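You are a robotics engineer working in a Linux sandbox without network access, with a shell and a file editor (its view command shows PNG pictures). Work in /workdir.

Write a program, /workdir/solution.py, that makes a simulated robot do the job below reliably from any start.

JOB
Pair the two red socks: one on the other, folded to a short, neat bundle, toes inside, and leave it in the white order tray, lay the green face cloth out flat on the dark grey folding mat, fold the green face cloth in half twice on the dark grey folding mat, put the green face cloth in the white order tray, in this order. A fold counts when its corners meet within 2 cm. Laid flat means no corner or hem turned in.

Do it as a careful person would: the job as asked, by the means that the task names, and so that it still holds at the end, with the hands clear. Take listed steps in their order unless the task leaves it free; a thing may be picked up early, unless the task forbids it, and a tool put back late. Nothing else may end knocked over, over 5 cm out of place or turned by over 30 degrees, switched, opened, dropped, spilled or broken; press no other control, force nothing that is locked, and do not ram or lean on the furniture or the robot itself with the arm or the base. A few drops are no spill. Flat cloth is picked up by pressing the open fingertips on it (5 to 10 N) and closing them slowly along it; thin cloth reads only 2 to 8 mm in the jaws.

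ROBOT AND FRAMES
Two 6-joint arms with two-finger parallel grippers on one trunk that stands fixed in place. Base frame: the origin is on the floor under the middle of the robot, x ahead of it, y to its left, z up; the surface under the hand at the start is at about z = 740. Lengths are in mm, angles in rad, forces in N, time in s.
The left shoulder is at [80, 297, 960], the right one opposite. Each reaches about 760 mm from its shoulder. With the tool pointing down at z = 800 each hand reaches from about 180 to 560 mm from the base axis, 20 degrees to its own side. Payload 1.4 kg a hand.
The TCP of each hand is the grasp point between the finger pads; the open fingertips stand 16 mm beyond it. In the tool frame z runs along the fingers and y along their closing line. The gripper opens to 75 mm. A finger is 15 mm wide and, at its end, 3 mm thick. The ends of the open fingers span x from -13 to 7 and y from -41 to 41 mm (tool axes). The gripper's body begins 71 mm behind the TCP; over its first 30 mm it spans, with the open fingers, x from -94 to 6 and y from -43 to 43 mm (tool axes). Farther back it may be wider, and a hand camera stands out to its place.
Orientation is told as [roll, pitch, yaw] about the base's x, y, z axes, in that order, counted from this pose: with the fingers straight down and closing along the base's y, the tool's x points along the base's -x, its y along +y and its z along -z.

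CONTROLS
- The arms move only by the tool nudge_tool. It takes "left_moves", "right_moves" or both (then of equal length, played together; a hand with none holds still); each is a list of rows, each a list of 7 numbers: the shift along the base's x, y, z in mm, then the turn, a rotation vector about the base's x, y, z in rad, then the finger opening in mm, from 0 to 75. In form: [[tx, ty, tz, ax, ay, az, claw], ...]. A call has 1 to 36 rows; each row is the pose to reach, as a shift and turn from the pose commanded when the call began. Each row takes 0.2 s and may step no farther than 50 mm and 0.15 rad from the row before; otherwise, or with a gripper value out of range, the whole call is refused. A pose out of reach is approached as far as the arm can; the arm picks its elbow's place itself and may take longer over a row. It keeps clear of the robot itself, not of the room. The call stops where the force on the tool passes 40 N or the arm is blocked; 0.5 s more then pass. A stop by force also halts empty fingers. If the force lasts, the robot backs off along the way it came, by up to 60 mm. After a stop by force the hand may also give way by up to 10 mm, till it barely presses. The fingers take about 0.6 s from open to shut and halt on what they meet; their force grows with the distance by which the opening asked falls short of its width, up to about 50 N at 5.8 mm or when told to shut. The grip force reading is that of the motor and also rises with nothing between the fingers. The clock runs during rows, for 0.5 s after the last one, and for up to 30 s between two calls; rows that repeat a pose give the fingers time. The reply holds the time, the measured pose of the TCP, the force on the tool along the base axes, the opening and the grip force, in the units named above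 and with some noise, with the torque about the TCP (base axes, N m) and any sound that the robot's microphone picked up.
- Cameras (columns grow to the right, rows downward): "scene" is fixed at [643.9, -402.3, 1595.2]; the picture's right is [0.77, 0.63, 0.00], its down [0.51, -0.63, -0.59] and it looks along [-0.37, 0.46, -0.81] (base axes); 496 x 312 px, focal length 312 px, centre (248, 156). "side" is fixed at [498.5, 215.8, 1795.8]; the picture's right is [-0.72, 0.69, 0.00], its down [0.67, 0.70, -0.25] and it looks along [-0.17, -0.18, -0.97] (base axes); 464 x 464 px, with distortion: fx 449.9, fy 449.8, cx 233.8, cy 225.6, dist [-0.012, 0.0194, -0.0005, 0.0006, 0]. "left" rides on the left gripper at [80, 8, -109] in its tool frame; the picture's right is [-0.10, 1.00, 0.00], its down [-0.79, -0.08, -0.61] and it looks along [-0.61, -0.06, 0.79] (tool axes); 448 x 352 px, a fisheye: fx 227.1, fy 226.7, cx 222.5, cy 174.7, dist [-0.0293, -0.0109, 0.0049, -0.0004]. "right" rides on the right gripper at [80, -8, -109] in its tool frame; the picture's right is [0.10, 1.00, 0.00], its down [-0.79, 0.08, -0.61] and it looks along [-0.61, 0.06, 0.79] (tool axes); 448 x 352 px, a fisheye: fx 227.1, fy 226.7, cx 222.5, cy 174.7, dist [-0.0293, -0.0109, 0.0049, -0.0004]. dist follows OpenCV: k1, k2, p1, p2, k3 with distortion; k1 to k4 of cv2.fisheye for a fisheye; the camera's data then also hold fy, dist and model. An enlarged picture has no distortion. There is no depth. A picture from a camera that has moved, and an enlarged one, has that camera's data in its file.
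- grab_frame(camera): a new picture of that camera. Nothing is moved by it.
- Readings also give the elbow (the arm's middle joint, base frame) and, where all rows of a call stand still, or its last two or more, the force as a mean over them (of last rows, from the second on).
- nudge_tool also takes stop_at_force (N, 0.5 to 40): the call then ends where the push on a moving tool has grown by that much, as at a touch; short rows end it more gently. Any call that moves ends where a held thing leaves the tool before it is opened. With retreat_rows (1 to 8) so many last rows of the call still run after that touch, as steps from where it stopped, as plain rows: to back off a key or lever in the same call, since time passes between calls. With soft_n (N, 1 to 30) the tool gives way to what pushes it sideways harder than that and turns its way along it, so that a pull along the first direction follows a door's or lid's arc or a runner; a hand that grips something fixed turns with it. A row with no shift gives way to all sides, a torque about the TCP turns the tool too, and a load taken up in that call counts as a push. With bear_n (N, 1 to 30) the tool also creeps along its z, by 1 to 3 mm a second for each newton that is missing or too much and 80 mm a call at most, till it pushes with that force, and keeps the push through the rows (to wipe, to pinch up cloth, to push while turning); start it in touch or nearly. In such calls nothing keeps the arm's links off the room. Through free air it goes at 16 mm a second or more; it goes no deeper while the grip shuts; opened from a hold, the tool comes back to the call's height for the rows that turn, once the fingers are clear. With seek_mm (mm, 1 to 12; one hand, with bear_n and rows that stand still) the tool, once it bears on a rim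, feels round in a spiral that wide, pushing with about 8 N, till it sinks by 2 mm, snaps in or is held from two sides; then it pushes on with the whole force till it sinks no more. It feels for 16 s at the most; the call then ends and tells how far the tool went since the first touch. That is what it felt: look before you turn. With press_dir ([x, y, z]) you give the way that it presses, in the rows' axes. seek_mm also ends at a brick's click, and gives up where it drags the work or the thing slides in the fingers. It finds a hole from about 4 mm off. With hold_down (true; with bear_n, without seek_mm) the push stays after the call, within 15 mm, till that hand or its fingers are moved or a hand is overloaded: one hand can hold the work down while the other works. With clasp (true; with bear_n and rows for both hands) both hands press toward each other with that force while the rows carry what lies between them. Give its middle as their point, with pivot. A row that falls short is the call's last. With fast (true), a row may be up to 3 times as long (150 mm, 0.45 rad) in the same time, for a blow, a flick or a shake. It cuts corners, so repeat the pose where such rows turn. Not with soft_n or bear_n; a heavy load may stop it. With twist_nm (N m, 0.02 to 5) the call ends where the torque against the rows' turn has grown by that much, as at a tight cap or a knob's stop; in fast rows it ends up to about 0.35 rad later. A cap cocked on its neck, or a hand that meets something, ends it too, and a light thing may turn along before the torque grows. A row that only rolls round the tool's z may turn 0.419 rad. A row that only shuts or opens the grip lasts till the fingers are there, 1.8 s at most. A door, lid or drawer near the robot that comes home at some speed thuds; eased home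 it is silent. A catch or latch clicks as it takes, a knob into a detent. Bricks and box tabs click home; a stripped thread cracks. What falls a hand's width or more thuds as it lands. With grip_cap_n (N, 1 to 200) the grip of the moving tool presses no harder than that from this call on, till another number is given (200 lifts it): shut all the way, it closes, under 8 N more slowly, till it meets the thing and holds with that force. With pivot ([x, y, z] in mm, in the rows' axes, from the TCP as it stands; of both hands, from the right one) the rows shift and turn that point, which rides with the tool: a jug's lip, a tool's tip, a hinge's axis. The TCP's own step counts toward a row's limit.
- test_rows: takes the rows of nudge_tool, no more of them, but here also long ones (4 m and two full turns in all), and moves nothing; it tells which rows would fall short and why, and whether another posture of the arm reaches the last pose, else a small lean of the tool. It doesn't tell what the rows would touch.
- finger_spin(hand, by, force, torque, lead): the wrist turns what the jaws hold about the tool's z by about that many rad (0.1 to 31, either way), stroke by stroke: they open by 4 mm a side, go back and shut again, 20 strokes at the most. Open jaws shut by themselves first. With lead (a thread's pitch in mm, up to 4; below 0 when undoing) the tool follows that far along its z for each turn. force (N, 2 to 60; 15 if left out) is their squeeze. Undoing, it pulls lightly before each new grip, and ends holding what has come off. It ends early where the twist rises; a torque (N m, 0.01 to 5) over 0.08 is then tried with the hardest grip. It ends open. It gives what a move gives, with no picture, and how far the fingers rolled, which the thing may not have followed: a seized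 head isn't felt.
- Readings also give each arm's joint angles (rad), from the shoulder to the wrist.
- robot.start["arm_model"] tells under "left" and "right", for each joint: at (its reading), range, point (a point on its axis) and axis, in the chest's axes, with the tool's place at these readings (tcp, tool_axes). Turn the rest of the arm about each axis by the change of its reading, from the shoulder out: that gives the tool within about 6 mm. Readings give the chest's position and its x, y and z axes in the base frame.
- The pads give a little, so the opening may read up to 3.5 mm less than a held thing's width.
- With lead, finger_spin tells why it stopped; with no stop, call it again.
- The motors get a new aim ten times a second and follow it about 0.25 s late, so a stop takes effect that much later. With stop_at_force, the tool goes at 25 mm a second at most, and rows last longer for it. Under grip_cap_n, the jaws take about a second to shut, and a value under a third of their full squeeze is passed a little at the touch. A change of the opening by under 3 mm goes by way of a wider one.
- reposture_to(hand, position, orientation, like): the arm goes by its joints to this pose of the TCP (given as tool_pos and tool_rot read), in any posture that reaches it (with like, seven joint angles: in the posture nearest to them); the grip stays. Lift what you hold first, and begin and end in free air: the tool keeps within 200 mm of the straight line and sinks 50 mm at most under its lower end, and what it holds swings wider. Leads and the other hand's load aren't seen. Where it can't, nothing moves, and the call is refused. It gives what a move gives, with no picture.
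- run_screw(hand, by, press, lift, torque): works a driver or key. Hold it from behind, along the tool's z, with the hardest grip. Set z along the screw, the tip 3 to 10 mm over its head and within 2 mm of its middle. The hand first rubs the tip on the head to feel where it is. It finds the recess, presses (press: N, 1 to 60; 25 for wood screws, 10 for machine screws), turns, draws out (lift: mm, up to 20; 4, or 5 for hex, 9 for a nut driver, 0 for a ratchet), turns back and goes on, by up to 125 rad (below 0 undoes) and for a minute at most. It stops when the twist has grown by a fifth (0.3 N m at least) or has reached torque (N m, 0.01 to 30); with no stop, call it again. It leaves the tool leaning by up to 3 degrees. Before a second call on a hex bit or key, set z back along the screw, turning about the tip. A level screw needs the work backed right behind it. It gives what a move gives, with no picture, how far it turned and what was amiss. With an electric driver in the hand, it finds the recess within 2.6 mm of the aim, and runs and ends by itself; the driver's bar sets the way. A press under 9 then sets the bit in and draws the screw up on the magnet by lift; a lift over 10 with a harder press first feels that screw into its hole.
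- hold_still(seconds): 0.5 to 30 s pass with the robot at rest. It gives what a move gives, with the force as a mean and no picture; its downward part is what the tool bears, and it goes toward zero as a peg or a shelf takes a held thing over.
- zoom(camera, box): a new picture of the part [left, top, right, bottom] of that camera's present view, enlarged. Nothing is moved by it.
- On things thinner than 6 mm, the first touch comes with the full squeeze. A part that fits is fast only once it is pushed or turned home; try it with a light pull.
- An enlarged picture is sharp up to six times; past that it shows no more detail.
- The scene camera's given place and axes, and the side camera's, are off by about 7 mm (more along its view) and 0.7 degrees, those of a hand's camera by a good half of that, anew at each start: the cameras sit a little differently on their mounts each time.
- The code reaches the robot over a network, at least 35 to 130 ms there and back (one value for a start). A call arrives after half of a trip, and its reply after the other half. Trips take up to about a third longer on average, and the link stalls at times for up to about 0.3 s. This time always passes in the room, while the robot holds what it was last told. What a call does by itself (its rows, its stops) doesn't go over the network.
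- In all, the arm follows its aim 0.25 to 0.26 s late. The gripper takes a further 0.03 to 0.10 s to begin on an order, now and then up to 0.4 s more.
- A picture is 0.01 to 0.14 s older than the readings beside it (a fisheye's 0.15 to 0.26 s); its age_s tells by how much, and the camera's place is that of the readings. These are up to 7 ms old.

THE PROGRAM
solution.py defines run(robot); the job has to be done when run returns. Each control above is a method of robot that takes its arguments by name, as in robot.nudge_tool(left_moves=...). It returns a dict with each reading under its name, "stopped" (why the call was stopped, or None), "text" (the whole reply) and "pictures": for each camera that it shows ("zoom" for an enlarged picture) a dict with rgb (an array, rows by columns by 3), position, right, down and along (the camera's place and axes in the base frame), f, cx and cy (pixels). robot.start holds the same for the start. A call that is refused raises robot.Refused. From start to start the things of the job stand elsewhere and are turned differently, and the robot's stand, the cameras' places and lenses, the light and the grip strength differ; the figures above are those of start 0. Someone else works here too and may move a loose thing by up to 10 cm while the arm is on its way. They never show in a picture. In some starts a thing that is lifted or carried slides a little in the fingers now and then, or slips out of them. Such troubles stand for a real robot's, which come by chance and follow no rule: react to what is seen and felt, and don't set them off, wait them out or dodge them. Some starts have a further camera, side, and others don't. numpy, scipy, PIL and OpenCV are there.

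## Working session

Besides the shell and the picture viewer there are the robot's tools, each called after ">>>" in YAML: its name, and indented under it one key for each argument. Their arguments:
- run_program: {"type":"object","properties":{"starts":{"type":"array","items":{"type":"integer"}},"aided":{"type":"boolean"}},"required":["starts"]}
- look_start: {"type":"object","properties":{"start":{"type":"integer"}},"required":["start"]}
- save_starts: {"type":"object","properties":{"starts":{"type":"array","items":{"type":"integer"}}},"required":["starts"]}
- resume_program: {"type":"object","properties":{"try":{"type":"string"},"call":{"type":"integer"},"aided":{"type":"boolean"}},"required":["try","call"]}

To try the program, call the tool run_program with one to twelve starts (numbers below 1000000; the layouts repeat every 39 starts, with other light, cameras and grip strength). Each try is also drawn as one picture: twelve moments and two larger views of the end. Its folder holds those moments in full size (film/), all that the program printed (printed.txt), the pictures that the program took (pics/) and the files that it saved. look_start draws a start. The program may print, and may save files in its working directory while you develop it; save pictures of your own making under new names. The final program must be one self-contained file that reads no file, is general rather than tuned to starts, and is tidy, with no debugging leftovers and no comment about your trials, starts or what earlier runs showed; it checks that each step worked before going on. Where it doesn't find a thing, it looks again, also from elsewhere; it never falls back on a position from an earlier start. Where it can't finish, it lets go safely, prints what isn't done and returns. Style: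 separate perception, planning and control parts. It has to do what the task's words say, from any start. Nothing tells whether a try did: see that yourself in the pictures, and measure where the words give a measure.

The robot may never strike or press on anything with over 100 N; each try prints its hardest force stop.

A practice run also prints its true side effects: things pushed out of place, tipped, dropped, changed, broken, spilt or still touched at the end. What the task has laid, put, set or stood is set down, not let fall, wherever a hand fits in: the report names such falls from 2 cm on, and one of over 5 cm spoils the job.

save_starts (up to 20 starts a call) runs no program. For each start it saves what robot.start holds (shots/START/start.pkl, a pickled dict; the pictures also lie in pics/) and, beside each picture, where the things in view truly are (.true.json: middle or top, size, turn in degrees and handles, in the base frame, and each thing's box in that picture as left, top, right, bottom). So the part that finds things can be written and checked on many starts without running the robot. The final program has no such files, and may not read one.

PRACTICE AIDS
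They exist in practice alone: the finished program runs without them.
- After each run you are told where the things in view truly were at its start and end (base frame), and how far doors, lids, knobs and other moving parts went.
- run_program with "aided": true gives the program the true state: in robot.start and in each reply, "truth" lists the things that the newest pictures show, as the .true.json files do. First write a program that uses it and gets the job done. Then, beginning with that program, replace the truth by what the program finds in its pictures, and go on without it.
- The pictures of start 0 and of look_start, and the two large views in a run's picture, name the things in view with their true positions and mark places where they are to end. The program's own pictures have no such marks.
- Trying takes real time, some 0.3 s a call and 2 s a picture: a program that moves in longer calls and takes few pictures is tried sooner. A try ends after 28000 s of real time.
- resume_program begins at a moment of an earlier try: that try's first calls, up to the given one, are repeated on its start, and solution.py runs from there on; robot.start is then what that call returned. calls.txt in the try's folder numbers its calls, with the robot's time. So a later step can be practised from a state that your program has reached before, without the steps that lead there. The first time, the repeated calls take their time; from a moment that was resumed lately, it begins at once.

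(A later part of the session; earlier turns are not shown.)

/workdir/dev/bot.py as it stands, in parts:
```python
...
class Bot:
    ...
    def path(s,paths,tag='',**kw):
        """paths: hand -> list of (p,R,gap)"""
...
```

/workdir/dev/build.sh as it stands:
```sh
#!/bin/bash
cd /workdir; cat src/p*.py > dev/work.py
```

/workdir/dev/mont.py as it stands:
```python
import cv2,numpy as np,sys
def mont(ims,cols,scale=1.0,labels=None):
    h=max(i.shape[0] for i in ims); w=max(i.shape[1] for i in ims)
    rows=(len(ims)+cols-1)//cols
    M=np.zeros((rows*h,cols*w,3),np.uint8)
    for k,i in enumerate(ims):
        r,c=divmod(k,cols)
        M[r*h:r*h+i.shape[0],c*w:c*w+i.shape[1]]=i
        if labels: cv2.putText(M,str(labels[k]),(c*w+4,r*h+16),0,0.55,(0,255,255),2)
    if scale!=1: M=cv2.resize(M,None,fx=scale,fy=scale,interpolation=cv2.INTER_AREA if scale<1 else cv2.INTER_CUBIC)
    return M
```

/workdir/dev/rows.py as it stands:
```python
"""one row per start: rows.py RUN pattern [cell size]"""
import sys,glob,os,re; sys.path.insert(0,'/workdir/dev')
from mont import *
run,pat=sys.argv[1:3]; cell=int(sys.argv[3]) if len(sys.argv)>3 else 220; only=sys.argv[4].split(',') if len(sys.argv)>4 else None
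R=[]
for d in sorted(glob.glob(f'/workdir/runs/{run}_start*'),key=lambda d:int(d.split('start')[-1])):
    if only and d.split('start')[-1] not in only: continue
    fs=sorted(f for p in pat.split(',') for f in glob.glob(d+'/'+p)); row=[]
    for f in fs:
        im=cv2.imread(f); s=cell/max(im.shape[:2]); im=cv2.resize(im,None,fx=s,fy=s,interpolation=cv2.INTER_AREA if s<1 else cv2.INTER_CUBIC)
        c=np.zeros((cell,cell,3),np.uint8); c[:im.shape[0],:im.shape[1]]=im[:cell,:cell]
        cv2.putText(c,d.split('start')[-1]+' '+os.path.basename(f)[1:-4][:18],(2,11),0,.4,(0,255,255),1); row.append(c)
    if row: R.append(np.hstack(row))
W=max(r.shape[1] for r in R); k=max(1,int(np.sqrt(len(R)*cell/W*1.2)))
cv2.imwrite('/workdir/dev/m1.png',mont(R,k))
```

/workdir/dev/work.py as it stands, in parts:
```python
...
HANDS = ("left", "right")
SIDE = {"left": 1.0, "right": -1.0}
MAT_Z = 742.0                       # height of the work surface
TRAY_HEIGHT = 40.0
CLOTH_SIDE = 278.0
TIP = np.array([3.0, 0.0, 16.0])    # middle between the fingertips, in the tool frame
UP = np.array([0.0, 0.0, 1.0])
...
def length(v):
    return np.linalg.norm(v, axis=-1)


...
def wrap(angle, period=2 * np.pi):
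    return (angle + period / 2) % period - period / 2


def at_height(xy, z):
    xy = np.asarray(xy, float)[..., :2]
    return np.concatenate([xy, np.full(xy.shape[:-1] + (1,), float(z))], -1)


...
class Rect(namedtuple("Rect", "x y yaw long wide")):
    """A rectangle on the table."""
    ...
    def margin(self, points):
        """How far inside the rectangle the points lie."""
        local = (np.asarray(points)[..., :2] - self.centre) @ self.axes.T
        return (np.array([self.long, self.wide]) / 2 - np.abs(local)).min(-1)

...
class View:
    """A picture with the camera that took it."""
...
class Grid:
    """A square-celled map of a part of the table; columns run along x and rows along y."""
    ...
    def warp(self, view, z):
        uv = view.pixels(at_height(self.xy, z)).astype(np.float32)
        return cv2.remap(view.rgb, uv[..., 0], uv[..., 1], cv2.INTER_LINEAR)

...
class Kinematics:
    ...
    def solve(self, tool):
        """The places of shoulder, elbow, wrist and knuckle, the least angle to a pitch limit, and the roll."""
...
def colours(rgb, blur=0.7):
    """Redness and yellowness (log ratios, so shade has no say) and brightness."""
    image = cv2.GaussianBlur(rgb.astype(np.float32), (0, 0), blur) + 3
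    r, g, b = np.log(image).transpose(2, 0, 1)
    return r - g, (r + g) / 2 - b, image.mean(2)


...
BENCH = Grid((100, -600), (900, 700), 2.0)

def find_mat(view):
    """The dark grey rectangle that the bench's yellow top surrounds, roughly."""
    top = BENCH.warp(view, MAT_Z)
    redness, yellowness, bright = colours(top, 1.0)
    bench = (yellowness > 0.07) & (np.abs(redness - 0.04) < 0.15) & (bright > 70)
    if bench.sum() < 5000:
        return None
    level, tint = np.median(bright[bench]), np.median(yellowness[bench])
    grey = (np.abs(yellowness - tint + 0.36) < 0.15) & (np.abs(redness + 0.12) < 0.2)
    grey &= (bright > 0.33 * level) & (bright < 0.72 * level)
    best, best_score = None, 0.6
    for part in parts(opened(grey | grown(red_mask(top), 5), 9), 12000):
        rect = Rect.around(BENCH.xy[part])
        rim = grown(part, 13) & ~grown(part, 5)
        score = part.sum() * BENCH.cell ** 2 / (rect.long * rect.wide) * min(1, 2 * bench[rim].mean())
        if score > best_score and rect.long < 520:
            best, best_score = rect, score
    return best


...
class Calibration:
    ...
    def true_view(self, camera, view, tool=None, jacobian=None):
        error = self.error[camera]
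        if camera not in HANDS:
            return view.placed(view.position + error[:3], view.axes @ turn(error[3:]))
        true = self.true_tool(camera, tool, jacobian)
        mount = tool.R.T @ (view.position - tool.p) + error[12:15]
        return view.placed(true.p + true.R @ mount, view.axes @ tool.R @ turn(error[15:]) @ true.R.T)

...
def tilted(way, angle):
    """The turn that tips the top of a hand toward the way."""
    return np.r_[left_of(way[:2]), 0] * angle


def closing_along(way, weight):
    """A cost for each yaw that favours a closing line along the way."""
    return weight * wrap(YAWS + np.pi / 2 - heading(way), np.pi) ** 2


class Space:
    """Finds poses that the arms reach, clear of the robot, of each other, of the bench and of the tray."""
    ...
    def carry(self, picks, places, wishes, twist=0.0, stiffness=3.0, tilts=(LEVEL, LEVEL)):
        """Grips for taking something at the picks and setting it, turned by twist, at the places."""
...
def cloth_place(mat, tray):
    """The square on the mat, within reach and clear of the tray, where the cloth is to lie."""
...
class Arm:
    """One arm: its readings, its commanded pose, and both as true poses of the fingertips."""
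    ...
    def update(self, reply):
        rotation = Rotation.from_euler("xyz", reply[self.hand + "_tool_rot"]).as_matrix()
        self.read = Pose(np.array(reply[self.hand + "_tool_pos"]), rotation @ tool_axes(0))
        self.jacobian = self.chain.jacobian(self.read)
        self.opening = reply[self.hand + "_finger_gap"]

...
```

View /workdir/dev/m1.png

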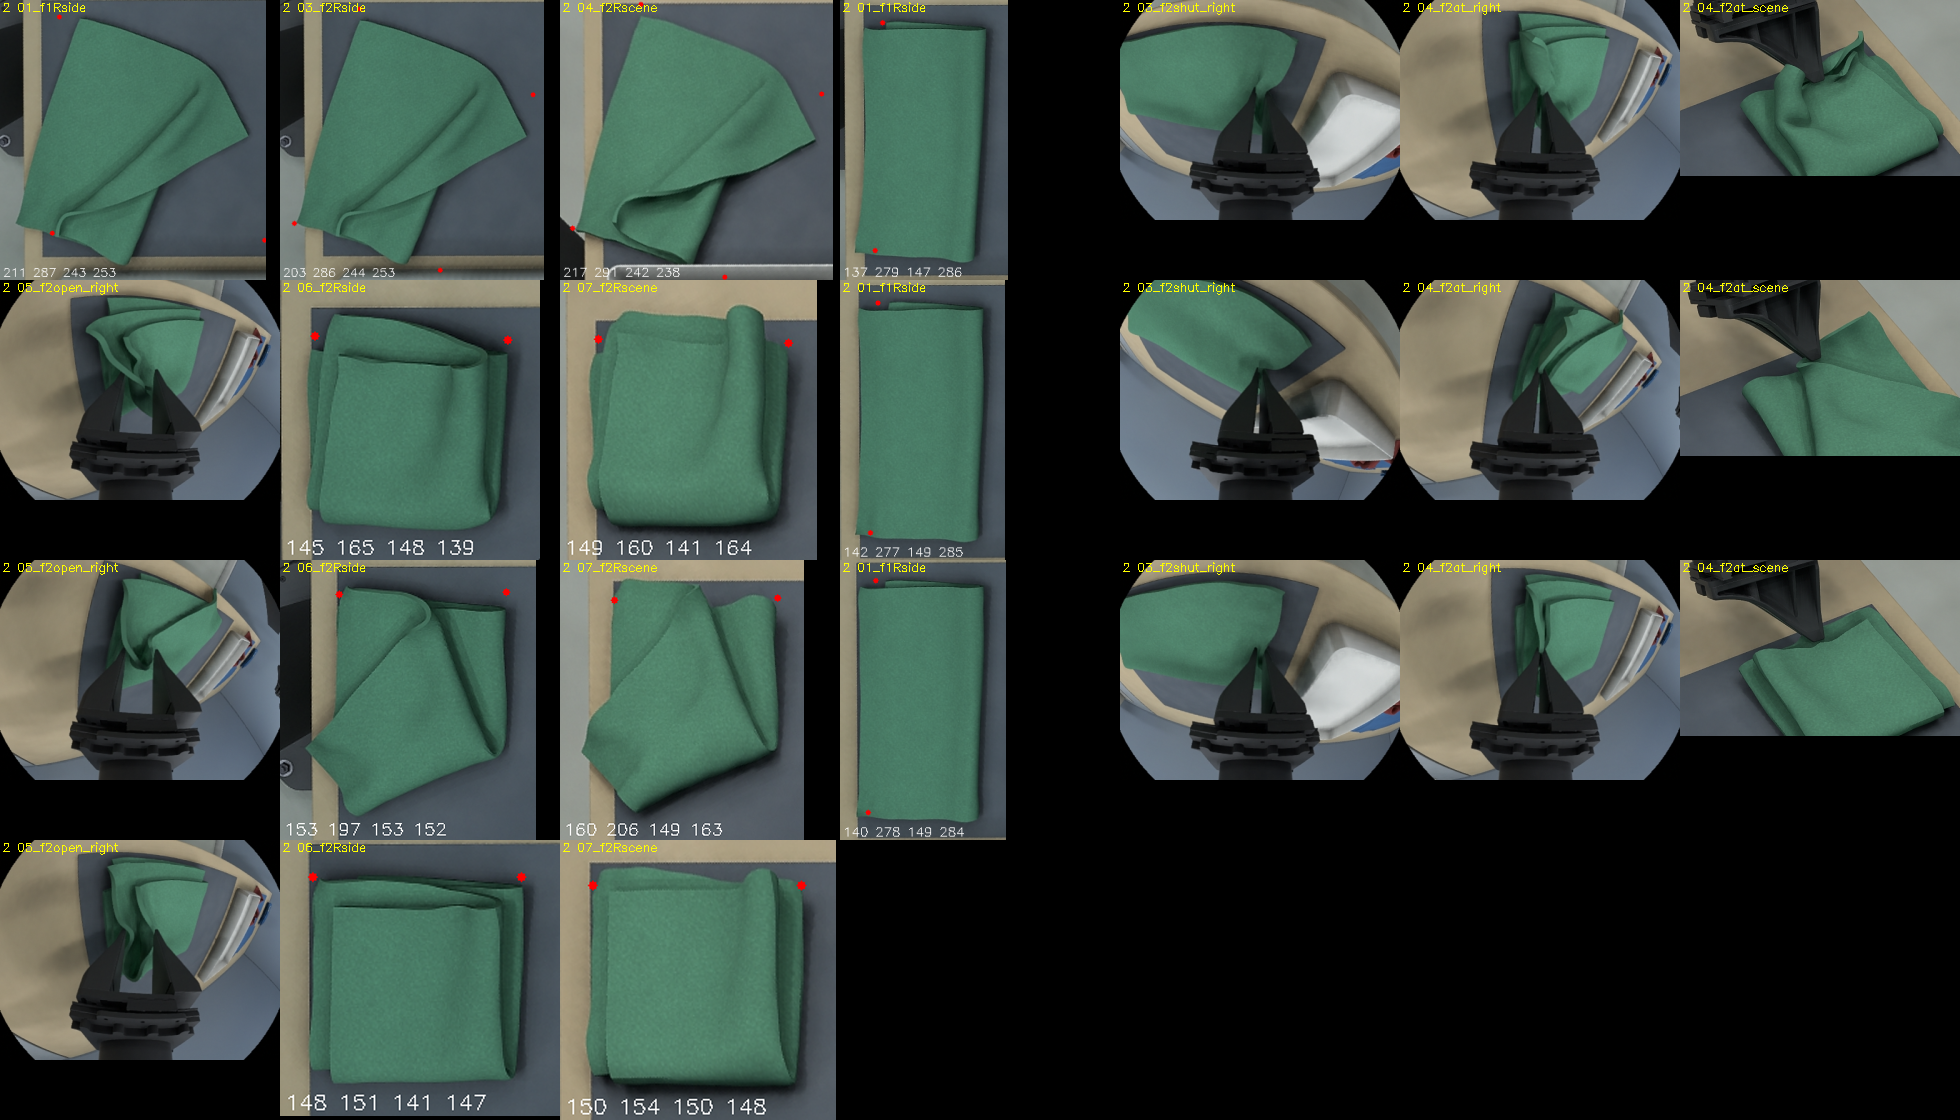

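```bash
cd /workdir && grep "!" runs/016_start2/log.txt | cut -c1-300; grep -h "!\|STOP" runs/011_start*/log.txt | grep -v "other arm" | sed 's/Fz=[^ ]* g=[^ ]*//g' | cut -c1-220 | head -20; cat > dev/t1.py <<'EOF'
import sys; sys.path.insert(0,'/workdir/dev')
from work import *
import pickle,glob
np.set_printoptions(precision=3,suppress=True,linewidth=200)
for s in (2,7):
    st=pickle.load(open(f'shots/{s}/start.pkl','rb')); rec=pickle.load(open(f'runs/011_start{s}/rec.pkl','rb'))
    for h in HANDS:
        a=Arm(h,st); m=st['arm_model'][h]; used=[i for i,ax in enumerate(m['axis']) if length(np.array(ax))>.5]; rng=np.array(m['range'])[used[1:4]]; D=[]
        for n,name,kw,r in rec:
            a.update(r); q=np.array(r[h+'_joint angles'])[used[1:4]]; true=np.minimum(q-rng[:,0],rng[:,1]-q)
            J,slack,roll=a.chain.solve(a.read); D.append([slack,true.min(),true.argmin(),roll-np.array(r[h+'_joint angles'])[used[5]]])
        D=np.array(D); k=D[:,1]<.3; print(s,h,k.sum(),np.percentile((D[:,0]-D[:,1])[k],[0,10,50,90,100]),D[:,1].min())
print(rng,used)
st=pickle.load(open('shots/0/start.pkl','rb')); sp=Space({h:Arm(h,st).chain for h in HANDS}); X=np.array([1.,0])
for mx in (350,400,500):
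  for my in (-70,30,130):
    mat=Rect(mx,my,0,390,330); sp.tray=Rect(mx,my+285,0,340,210); pl=cloth_place(mat,sp.tray); out=[]
    for back in (0,.3,.45,.6,.75):
        f,e,c=sp.carry({h:at_height(pl.centre+[139-20,SIDE[h]*123],742) for h in HANDS},{h:at_height(pl.centre+[-139+20,SIDE[h]*123],756) for h in HANDS},{h:closing_along(X,2) for h in HANDS},tilts=(tilted(X,.1),tilted(-X,back))); out.append(c)
    o2=[]; Y=np.array([0,1.])
    for s in (1,-1):
      for h in HANDS:
        f,e,c=sp.carry({h:at_height(pl.centre+[-70,s*117],742)},{h:at_height(pl.centre+[-70,-s*117],762)},{h:closing_along(Y,2)},tilts=(tilted(s*Y,.12),tilted(-s*Y,.6))); o2.append(c)
    print(mx,my,pl.centre,np.array(out).round(2),np.array(o2).round(2))
EOF
python dev/t1.py
```

```text
#22 [165|40] nudge  R19 [326.1 115.6 874.9] Fz=-0.1 g=43.7/0 !right hand out of reach,: row 16 (row 16: joint 4 at its end (1 is at the shoulder); short by 6.0 mm and 0.0 rad)
#162 [244|625] nudge  L3 [389.3 224.1 748.1]  R3 [377.8 -10.4 748.9]  STOP stopped in row 3 (left hand): the held thing left the tool; the commanded pose is now the 
#175 [267|676] nudge  L3 [397.4 221.  748.8]  R3 [372.1 -13.1 749.7]  STOP stopped in row 3 (left hand): the held thing left the tool; the commanded pose is now the 
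#206 [313|773] nudge  L3 [249.1 234.5 757.1]  R3 [278.4   2.8 751. ]  STOP stopped in row 3 (left hand): the held thing left the tool; the commanded pose is now the 
#220 [332|822] nudge  L11 [252.6 232.7 800. ]  R11 [283.6  -1.9 804.1]  STOP stopped in row 4 (left hand): the held thing left the tool; the commanded pose is now the 
#23 [44|103] nudge  L32 [578.7 -20.7 785.2]  STOP stopped in row 8 (left hand): the force on the tool passed its limit at 40 N (the readings
#27 [53|114] nudge  L20 [606.5 -54.4 853.7]  !left hand out of reach, : row 14 (row 14: the arm is stretched; short by 4.0 mm and 0.0 rad)
#33 [73|166] nudge  L23 [591.1 -45.8 919.4]  STOP stopped in row 7 (left hand): the held thing left the tool; the commanded pose is now the 
#44 [89|188] nudge  R3 [ 461.3 -302.3  746.1]  STOP stopped in row 3 (right hand): the held thing left the tool; the commanded pose is now the
#71 [144|301] nudge  L9 [472.7  88.2 932.5]  R9 [ 559.9 -113.5  949.5]  STOP stopped in row 8 (right hand): the held thing left the tool; the commanded pose is now the
#83 [170|343] nudge  L2 [563.3 126.7 760.8]  R2 [621.3  37.7 751.7]  !right hand out of reach,: row 2 (row 2: the arm is stretched; short by 5.0 mm and 0.0 rad)
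#213 [338|765] nudge  L2 [ 545.   202.1 1060.2]  R2 [ 545.   -38.4 1046.2]  STOP stopped in row 2 (left hand): the held thing left the tool; the commanded pose is now the 
#147 [270|667] nudge  L3 [447.3  25.  748. ]  R3 [260.8 -24.4 754.1]  STOP stopped in row 3 (left hand): the held thing left the tool; the commanded pose is now the 
#143 [242|642] nudge  L17 [349.5 156.  756.7]  R17 [344.4 -92.9 753.5]  STOP stopped in row 17 (right hand): the held thing left the tool; the commanded pose is now th
#152 [275|596] nudge  L15 [590.3 149.3 867.2]  !left hand out of reach, : row 2 (row 2: the arm can't take that pose from this posture; short by 9.0 mm and 0.0 rad)
#176 [318|666] nudge  L2 [572.  157.8 741.9]  R2 [532.4  29.9 747.1]  STOP stopped in row 2 (left hand): the force on the tool passed its limit at 40 N (the readings
#185 [338|691] nudge  L17 [557.6  29.4 901.5]  !left hand out of reach, : 4 (row 14: the arm can't take that pose from this posture; short by 12.0 mm and 0.017 rad)
#108 [196|487] nudge  L3 [315.4 201.8 755. ]  R3 [301.4 -34.7 750.8]  STOP stopped in row 3 (left hand): the held thing left the tool; the commanded pose is now the 
2 left 6 [-0.216 -0.205 -0.179 -0.071 -0.002] 0.24388999999999994
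2 right 31 [-0.197 -0.119 -0.002 -0.     0.001] 0.13789000000000007
7 left 11 [-0.004 -0.002  0.001  0.002  0.002] 0.032890000000000086
7 right 8 [-0.2   -0.193 -0.174 -0.119  0.001] 0.25089000000000006
[[-1.536  2.059]
 [ 0.035  3.054]
 [-1.536  1.536]] [0, 1, 3, 4, 5, 6]
350 -70 [390 -70] [0.23 0.64 1.4   inf  inf] [ inf 0.07 0.89 0.89]
350 30 [390  30] [0.18 0.59 1.37  inf  inf] [1.27 0.34 0.26 2.17]
350 130 [390 130] [0.31 0.76 1.55  inf  inf] [0.48 1.31 0.24  inf]
400 -70 [420 -70] [0.46 0.51 0.62 1.27  inf] [ inf 0.06 0.68 0.72]
400 30 [420  30] [0.32 0.36 0.46 1.14 5.04] [1.02 0.24 0.25  inf]
400 130 [420 130] [0.49 0.55 0.74 1.4   inf] [0.32 1.43 0.23  inf]
500 -70 [460 -70] [1.28 1.29 1.31 1.46 2.28] [ inf 0.06 0.75 0.79]
500 30 [460  30] [1.05 1.06 1.07 1.21 2.21] [1.04 0.33 0.28  inf]
500 130 [460 130] [1.24 1.25 1.28 1.42 2.04] [0.34  inf 0.23  inf]
```

```bash
cd /workdir
python - <<'EOF'
import sys; sys.path.insert(0,'/workdir/dev')
from work import *
import pickle,json,glob
T=[]
for s in range(0,39,3):
    st=pickle.load(open(f'shots/{s}/start.pkl','rb')); v=View(st['pictures']['scene'])
    top=BENCH.warp(v,780); r,y,b=colours(top,1.)
    bench=(y>.07)&(abs(r-.04)<.15)&(b>70); level,tint=np.median(b[bench]),np.median(y[bench])
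    white=(y<tint-.1)&(abs(r)<.16)&(b>.9*level); table=(y>tint-.08)&(abs(r-.04)<.15)&(b>.5*level)
    m=np.zeros_like(top); m[white]=255; m[table]=(0,120,0)
    T.append(np.hstack([top[250:,:,::-1],m[250:]])[::2,::2])
cv2.imwrite('dev/m1.png',np.vstack([np.hstack(T[i:i+4]) for i in (0,4,8)]))
print([t for t in json.load(open(glob.glob('shots/4/pics/*scene.true.json')[0])) if 'tray' in t['name']] if isinstance(json.load(open(glob.glob('shots/4/pics/*scene.true.json')[0])),list) else json.load(open(glob.glob('shots/4/pics/*scene.true.json')[0])).keys())
EOF
```

```text
dict_keys(['time_s', 'things'])
```

View /workdir/dev/m1.png

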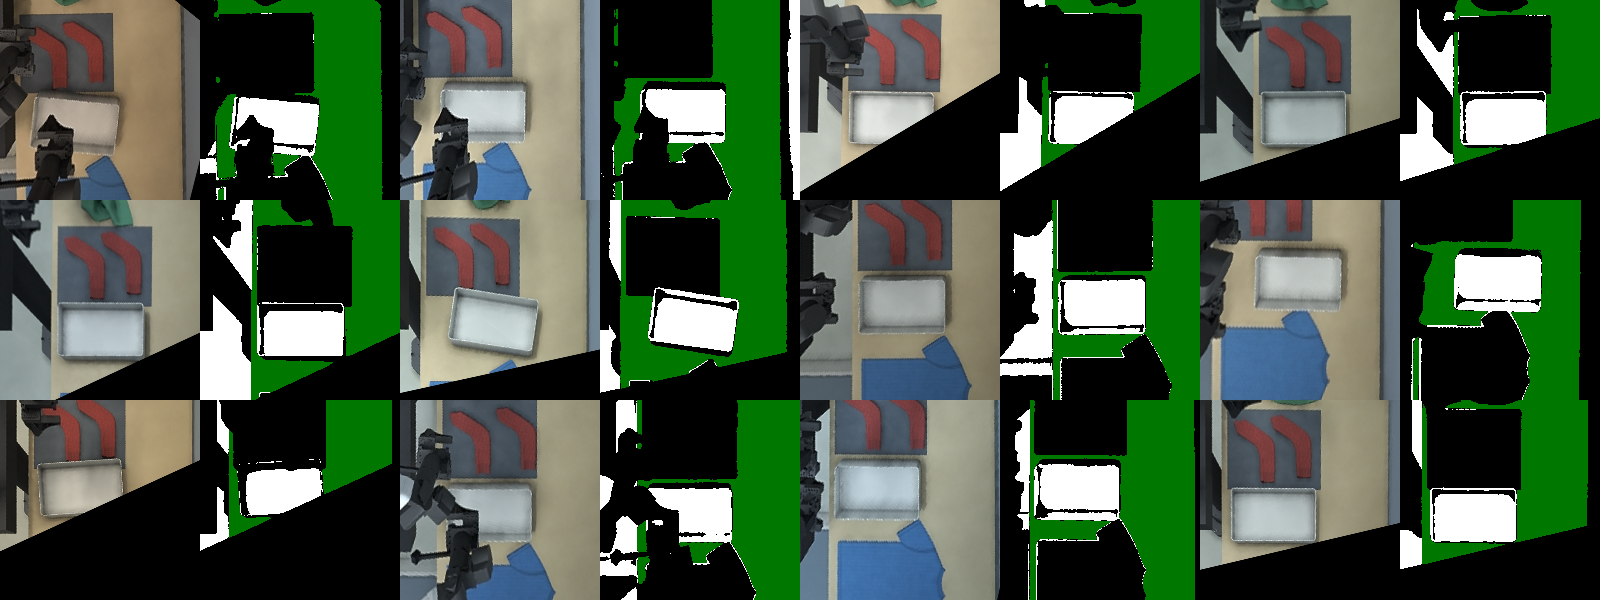

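```bash
cd /workdir && python - <<'EOF'
s=open('src/p0_head.py').read()
s=s.replace('''TRAY_HEIGHT = 40.0
''','''TRAY_HEIGHT = 40.0
TRAY_SIZE = (340.0, 210.0)
''')
open('src/p0_head.py','w').write(s)
s=open('src/p1_calib.py').read()
s=s.replace('''def find_mat(view):
    """The dark grey rectangle that the bench's yellow top surrounds, roughly."""
    top = BENCH.warp(view, MAT_Z)
    redness, yellowness, bright = colours(top, 1.0)
    bench = (yellowness > 0.07) & (np.abs(redness - 0.04) < 0.15) & (bright > 70)
    if bench.sum() < 5000:
        return None
''','''def bench_mask(redness, yellowness, bright):
    return (yellowness > 0.07) & (np.abs(redness - 0.04) < 0.15) & (bright > 70)


def find_tray(view):
    """The tray's rim: a bright line round a white area on the yellow bench. Parts of it may be hidden."""
    redness, yellowness, bright = colours(BENCH.warp(view, MAT_Z + TRAY_HEIGHT - 2), 0.8)
    bench = bench_mask(redness, yellowness, bright)
    if bench.sum() < 2000:
        return None
    level, tint = np.median(bright[bench]), np.median(yellowness[bench])
    pale = (yellowness < tint - 0.1) & (np.abs(redness) < 0.16)
    area = ((pale & (bright > 0.9 * level)).astype(np.float32) - (bench & (yellowness > tint - 0.07)))
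    line = np.minimum(cv2.morphologyEx(np.log(bright), cv2.MORPH_TOPHAT, np.ones((9, 9))), 0.3) * (bright > 0.8 * level)
    around, best = Grid((-220, -220), (221, 221), BENCH.cell), (0.55, None)
    for yaw in np.arange(-0.6, 0.61, 0.015):
        depth = Rect(0, 0, yaw, *TRAY_SIZE).margin(around.xy)
        inside, outside, rim = depth > 0, (depth < -2) & (depth > -16), np.exp(-((depth - 3) / 3) ** 2)
        score = cv2.filter2D(area, -1, inside / inside.sum() - 0.6 * outside / outside.sum(), borderType=0)
        score += cv2.filter2D(line, -1, 3 * rim / rim.sum(), borderType=0)
        if score.max() > best[0]:
            best = (score.max(), Rect(*BENCH.xy.reshape(-1, 2)[score.argmax()], yaw, *TRAY_SIZE))
    return best[1]


def find_mat(view):
    """The dark grey rectangle that the bench's yellow top surrounds, roughly."""
    top = BENCH.warp(view, MAT_Z)
    redness, yellowness, bright = colours(top, 1.0)
    bench = bench_mask(redness, yellowness, bright)
    if bench.sum() < 5000:
        return None
''')
open('src/p1_calib.py','w').write(s)
EOF
dev/build.sh; cat > dev/t2.py <<'EOF'
import sys; sys.path.insert(0,'/workdir/dev')
import work
from work import *
import pickle,json,glob,os,time,inspect
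exec(inspect.getsource(find_tray).replace('return best[1]','return best'))
np.set_printoptions(precision=1,suppress=True,linewidth=200)
for s in range(39):
    st=pickle.load(open(f'shots/{s}/start.pkl','rb')); out=f'{s:2d}'
    tr=[t for f in glob.glob(f'shots/{s}/pics/*.true.json') for t in json.load(open(f))['things'] if 'tray' in t['name'] and 'top' in t][0]
    cal=pickle.load(open(f'dev/cal_{s}.pkl','rb'))[0] if os.path.exists(f'dev/cal_{s}.pkl') else None
    for cam in ('scene','side','left'):
        v=View(st['pictures'][cam]); t0=time.time()
        if cal and cam!='left': v=cal.true_view(cam,v)
        r=find_tray(v)
        out+=f' | {r[0]:.2f} {r[1].x-tr["top"][0]:4.0f} {r[1].y-tr["top"][1]:4.0f} {np.degrees(wrap(r[1].yaw-np.radians(tr["yaw"]-90),np.pi)):5.1f}' if r and r[1] else ' |        none        '
    print(out,'cal' if cal else '',tr.get('size'),round(time.time()-t0,1))
EOF
python dev/t2.py
```

```text
 0 | 1.21    2    3  -0.1 | 1.39    4    3  -0.1 | 1.21   -8    5  -1.0 cal [198.0, 328.0] 1.8
 1 | 1.34   -2    1   0.0 | 1.59    0    3   0.0 | 0.92   -2    1  -0.9 cal [198.0, 328.0] 1.8
 2 | 1.34   -2   -3   0.0 | 1.68   -2   -7   0.0 | 0.92   18  -11  -3.4 cal [198.0, 328.0] 1.9
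 3 | 1.22   -7   -2  -0.1 | 1.11   -7   -2  -0.1 | 1.28   11   -8   4.2 cal [198.0, 328.0] 1.8
 4 | 1.33    0    5   0.7 | 1.73   -2   -1  -0.2 | 0.68  -48 -723   1.6 cal [198.0, 328.0] 2.0
 5 | 1.48   -6    3  -0.4 | 1.79   -6    3  -0.4 | 0.88  164 -767  -6.4 cal [198.0, 328.0] 2.0
 6 | 1.27    0   -1   0.0 | 1.55    2   -3   0.0 | 1.24   10  -11   0.0 cal [198.0, 328.0] 2.0
 7 | 1.17    0    5   0.0 | 1.57   -4    3   0.0 | 1.38   -4  -25   0.0 cal [198.0, 328.0] 2.0
 8 | 1.44    0    3   0.0 | 1.87    0    1   0.0 | 1.23  -18    9   0.0 cal [198.0, 328.0] 2.0
 9 | 1.39    4    5   0.0 | 1.59    4    3   0.0 | 1.11  -14   -7   5.2 cal [198.0, 328.0] 2.0
10 | 1.46    6   -3  -0.9 | 1.78    6   -3  -0.9 | 1.11   -8   15  -5.2 cal [198.0, 328.0] 2.1
11 | 1.41    1   -1  -0.1 | 1.70    1   -1  -0.1 | 0.99   -7   -1  -0.1 cal [198.0, 328.0] 2.3
12 | 1.27    0    5   0.0 | 1.59    0    5   0.0 | 1.15  -12   -5  -2.6 cal [198.0, 328.0] 2.1
13 | 1.28    2    1   0.0 | 1.66    0    1   0.0 | 1.31  -16    7   0.0 cal [198.0, 328.0] 2.1
14 | 1.07    2   27  -0.9 | 1.86  -10   -5   0.0 | 1.21   16  -17   2.6  [198.0, 328.0] 2.2
15 | 1.39  -19    3   0.6 | 1.59   -3   -1  -0.3 | 1.03    1  -13  -0.3  [198.0, 328.0] 1.9
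16 | 1.36   12   -1   0.0 | 1.72   10    7   0.0 | 1.27   -4   -5  -4.3  [198.0, 328.0] 1.9
17 | 1.14   -2   15   0.0 | 1.58    0    3   0.0 | 1.28    4  -11  -4.3  [198.0, 328.0] 2.0
18 | 1.27    4   15  -0.9 | 1.81    0   -9   0.0 | 1.10   -8   15   0.0  [198.0, 328.0] 2.0
19 | 1.33   -6  -33  -0.9 | 1.76    0   -5   0.0 | 0.98   -2   -7  -1.7  [198.0, 328.0] 2.0
20 | 1.36  -12   -3  -0.6 | 1.48   -6   -9   0.3 | 1.26  -22    9   2.0  [198.0, 328.0] 2.0
21 | 1.31  -10    9   0.7 | 1.63   -2  -11  -0.1 | 0.95  -26  -31   4.2  [198.0, 328.0] 2.0
22 | 1.44  -22    2  -0.3 | 1.73  -10  -14  -0.3 | 0.94    2  -36  -2.9  [198.0, 328.0] 2.0
23 | 1.00    4  -19  -0.9 | 1.34   -4    7   0.0 | 1.21   10  -21  -0.9  [198.0, 328.0] 2.0
24 | 1.18    8    5  -0.3 | 1.35   -8   -1   0.6 | 1.06    0  -15   1.4  [198.0, 328.0] 2.1
25 | 1.28   -8    7   0.0 | 1.49   12    1   0.0 | 1.06  -12   13  -3.4  [198.0, 328.0] 2.2
26 | 1.34   -2    5   0.0 | 1.66  -16    5   0.0 | 1.28    6  -11   3.4  [198.0, 328.0] 2.2
27 | 1.08    6   -5   0.9 | 1.60   -2   -7   0.0 | 1.31   12    1   1.7  [198.0, 328.0] 2.1
28 | 1.32  -10    3   0.0 | 1.91  -10    5  -0.9 | 1.12    0   -1  -4.3  [198.0, 328.0] 2.1
29 | 1.63  -14   11  -0.9 | 1.51    6   -1   0.0 | 0.99  -20   31  -5.2  [198.0, 328.0] 2.2
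30 | 1.33    6    7   0.9 | 1.40    4    7  -0.9 | 1.07   -4    1  -2.6  [198.0, 328.0] 2.2
31 | 1.01    8  -15  -0.9 | 1.51    8    3   0.0 | 1.26   -2  -31   0.0  [198.0, 328.0] 2.3
32 | 1.25   -7    2  -0.3 | 1.47   -7   -4   0.6 |        none          [198.0, 328.0] 2.1
33 | 1.65   -8   -9   0.0 | 1.78  -10   -9   0.0 | 1.27  -20   13  -4.3  [198.0, 328.0] 2.1
34 | 1.22    8   -9   0.0 | 1.42   -4    5   0.0 | 1.22  -16  -19   0.0  [198.0, 328.0] 2.1
35 | 1.29    2    5   0.0 | 1.69    8    9   0.0 | 1.32  -14    9   5.2  [198.0, 328.0] 2.1
36 | 1.38   -2   -9   0.9 | 1.71    8   -5   0.0 | 0.72    0   11  -1.7  [198.0, 328.0] 2.2
37 | 1.26   -4   -5   0.0 | 1.71  -10    5  -0.9 | 0.81    6   19  -1.7  [198.0, 328.0] 2.2
38 | 1.10    8   33   0.9 | 1.62    4   -7   0.0 | 1.36   26  -15  -1.7  [198.0, 328.0] 2.2
```

```bash
cd /workdir && grep -h "^drift" runs/011_start*/log.txt | tr -d '[]' | awk '{printf "%s,%s:%s ",$3,$4,$5}' | tr ' ' '\n' | sort -t: -k2 -n | awk 'NR%6==0 || NR>215' | tr '\n' ' '; echo; python - <<'EOF'
import pickle,glob
seen=set()
for f in glob.glob('/workdir/runs/011_start*/rec.pkl'):
    for n,name,kw,r in pickle.load(open(f,'rb')):
        for k,v in r.items():
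            if 'reach' in k and k not in seen: seen.add(k); print(repr(k),repr(v))
        if r['stopped'] and r['stopped'][22:60] not in seen: seen.add(r['stopped'][22:60]); print(r['stopped'])
print([k for k in r])
EOF
python dev/rows.py 011 "s0[89]_lift.png,s1?_lift.png,s1?_drag.png,s09_drag.png,s1?_flat.png" 170 0,2,3,6,7
```

```text
4.4,-3.:0.003 0.7,-0.7:0.004 1.5,-0.7:0.004 1.5,1.5:0.004 2.2,-1.5:0.004 2.2,1.5:0.004 4.4,-1.5:0.004 0.,-0.7:0.005 0.7,-3.:0.005 1.5,0.:0.005 2.2,3.:0.005 3.7,2.2:0.005 5.2,0.7:0.005 0.7,-1.5:0.006 3.,0.:0.006 6.7,-5.2:0.006 -3.7,-3.:0.007 7.4,-3.:0.007 13.3,0.7:0.008 3.7,-3.:0.009 12.6,-5.2:0.01 1.5,3.7:0.011 4.4,-3.:0.012 2.2,-10.4:0.014 8.9,-5.9:0.015 19.3,-3.:0.019 0.7,-4.4:0.025 1.5,-0.7:0.03 13.3,-9.6:0.045 19.3,-19.3:0.118 
stopped in row 3 (left hand): the held thing left the tool; the commanded pose is now the measured one
'right hand out of reach, approached as far as the arm can' 'row 13 (row 13: the arm would meet the other arm; short by 5.0 mm and 0.017 rad)'
'left hand out of reach, approached as far as the arm can' 'row 11 (row 11: the arm would meet the other arm; short by 25.0 mm and 0.052 rad)'
stopped in row 2 (left hand): the force on the tool passed its limit at 40 N (the readings are from after the stop); the commanded pose is now the measured one
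stopped in row 3 (right hand): the held thing left the tool; the commanded pose is now the measured one
stopped in row 17 (right hand): the held thing left the tool; the commanded pose is now the measured one
['stopped', 'clock', 'left_tool_pos', 'left_tool_rot', 'left_contact_force', 'left_mean force', 'left_ft_torque', 'left_finger_gap', 'left_gripper_force', 'left_joint angles', 'left_elbow', 'right_tool_pos', 'right_tool_rot', 'right_contact_force', 'right_mean force', 'right_ft_torque', 'right_finger_gap', 'right_gripper_force', 'right_joint angles', 'right_elbow', "left joints allow a turn about the tool's z of", "right joints allow a turn about the tool's z of", 'chest position', 'chest axes']
```

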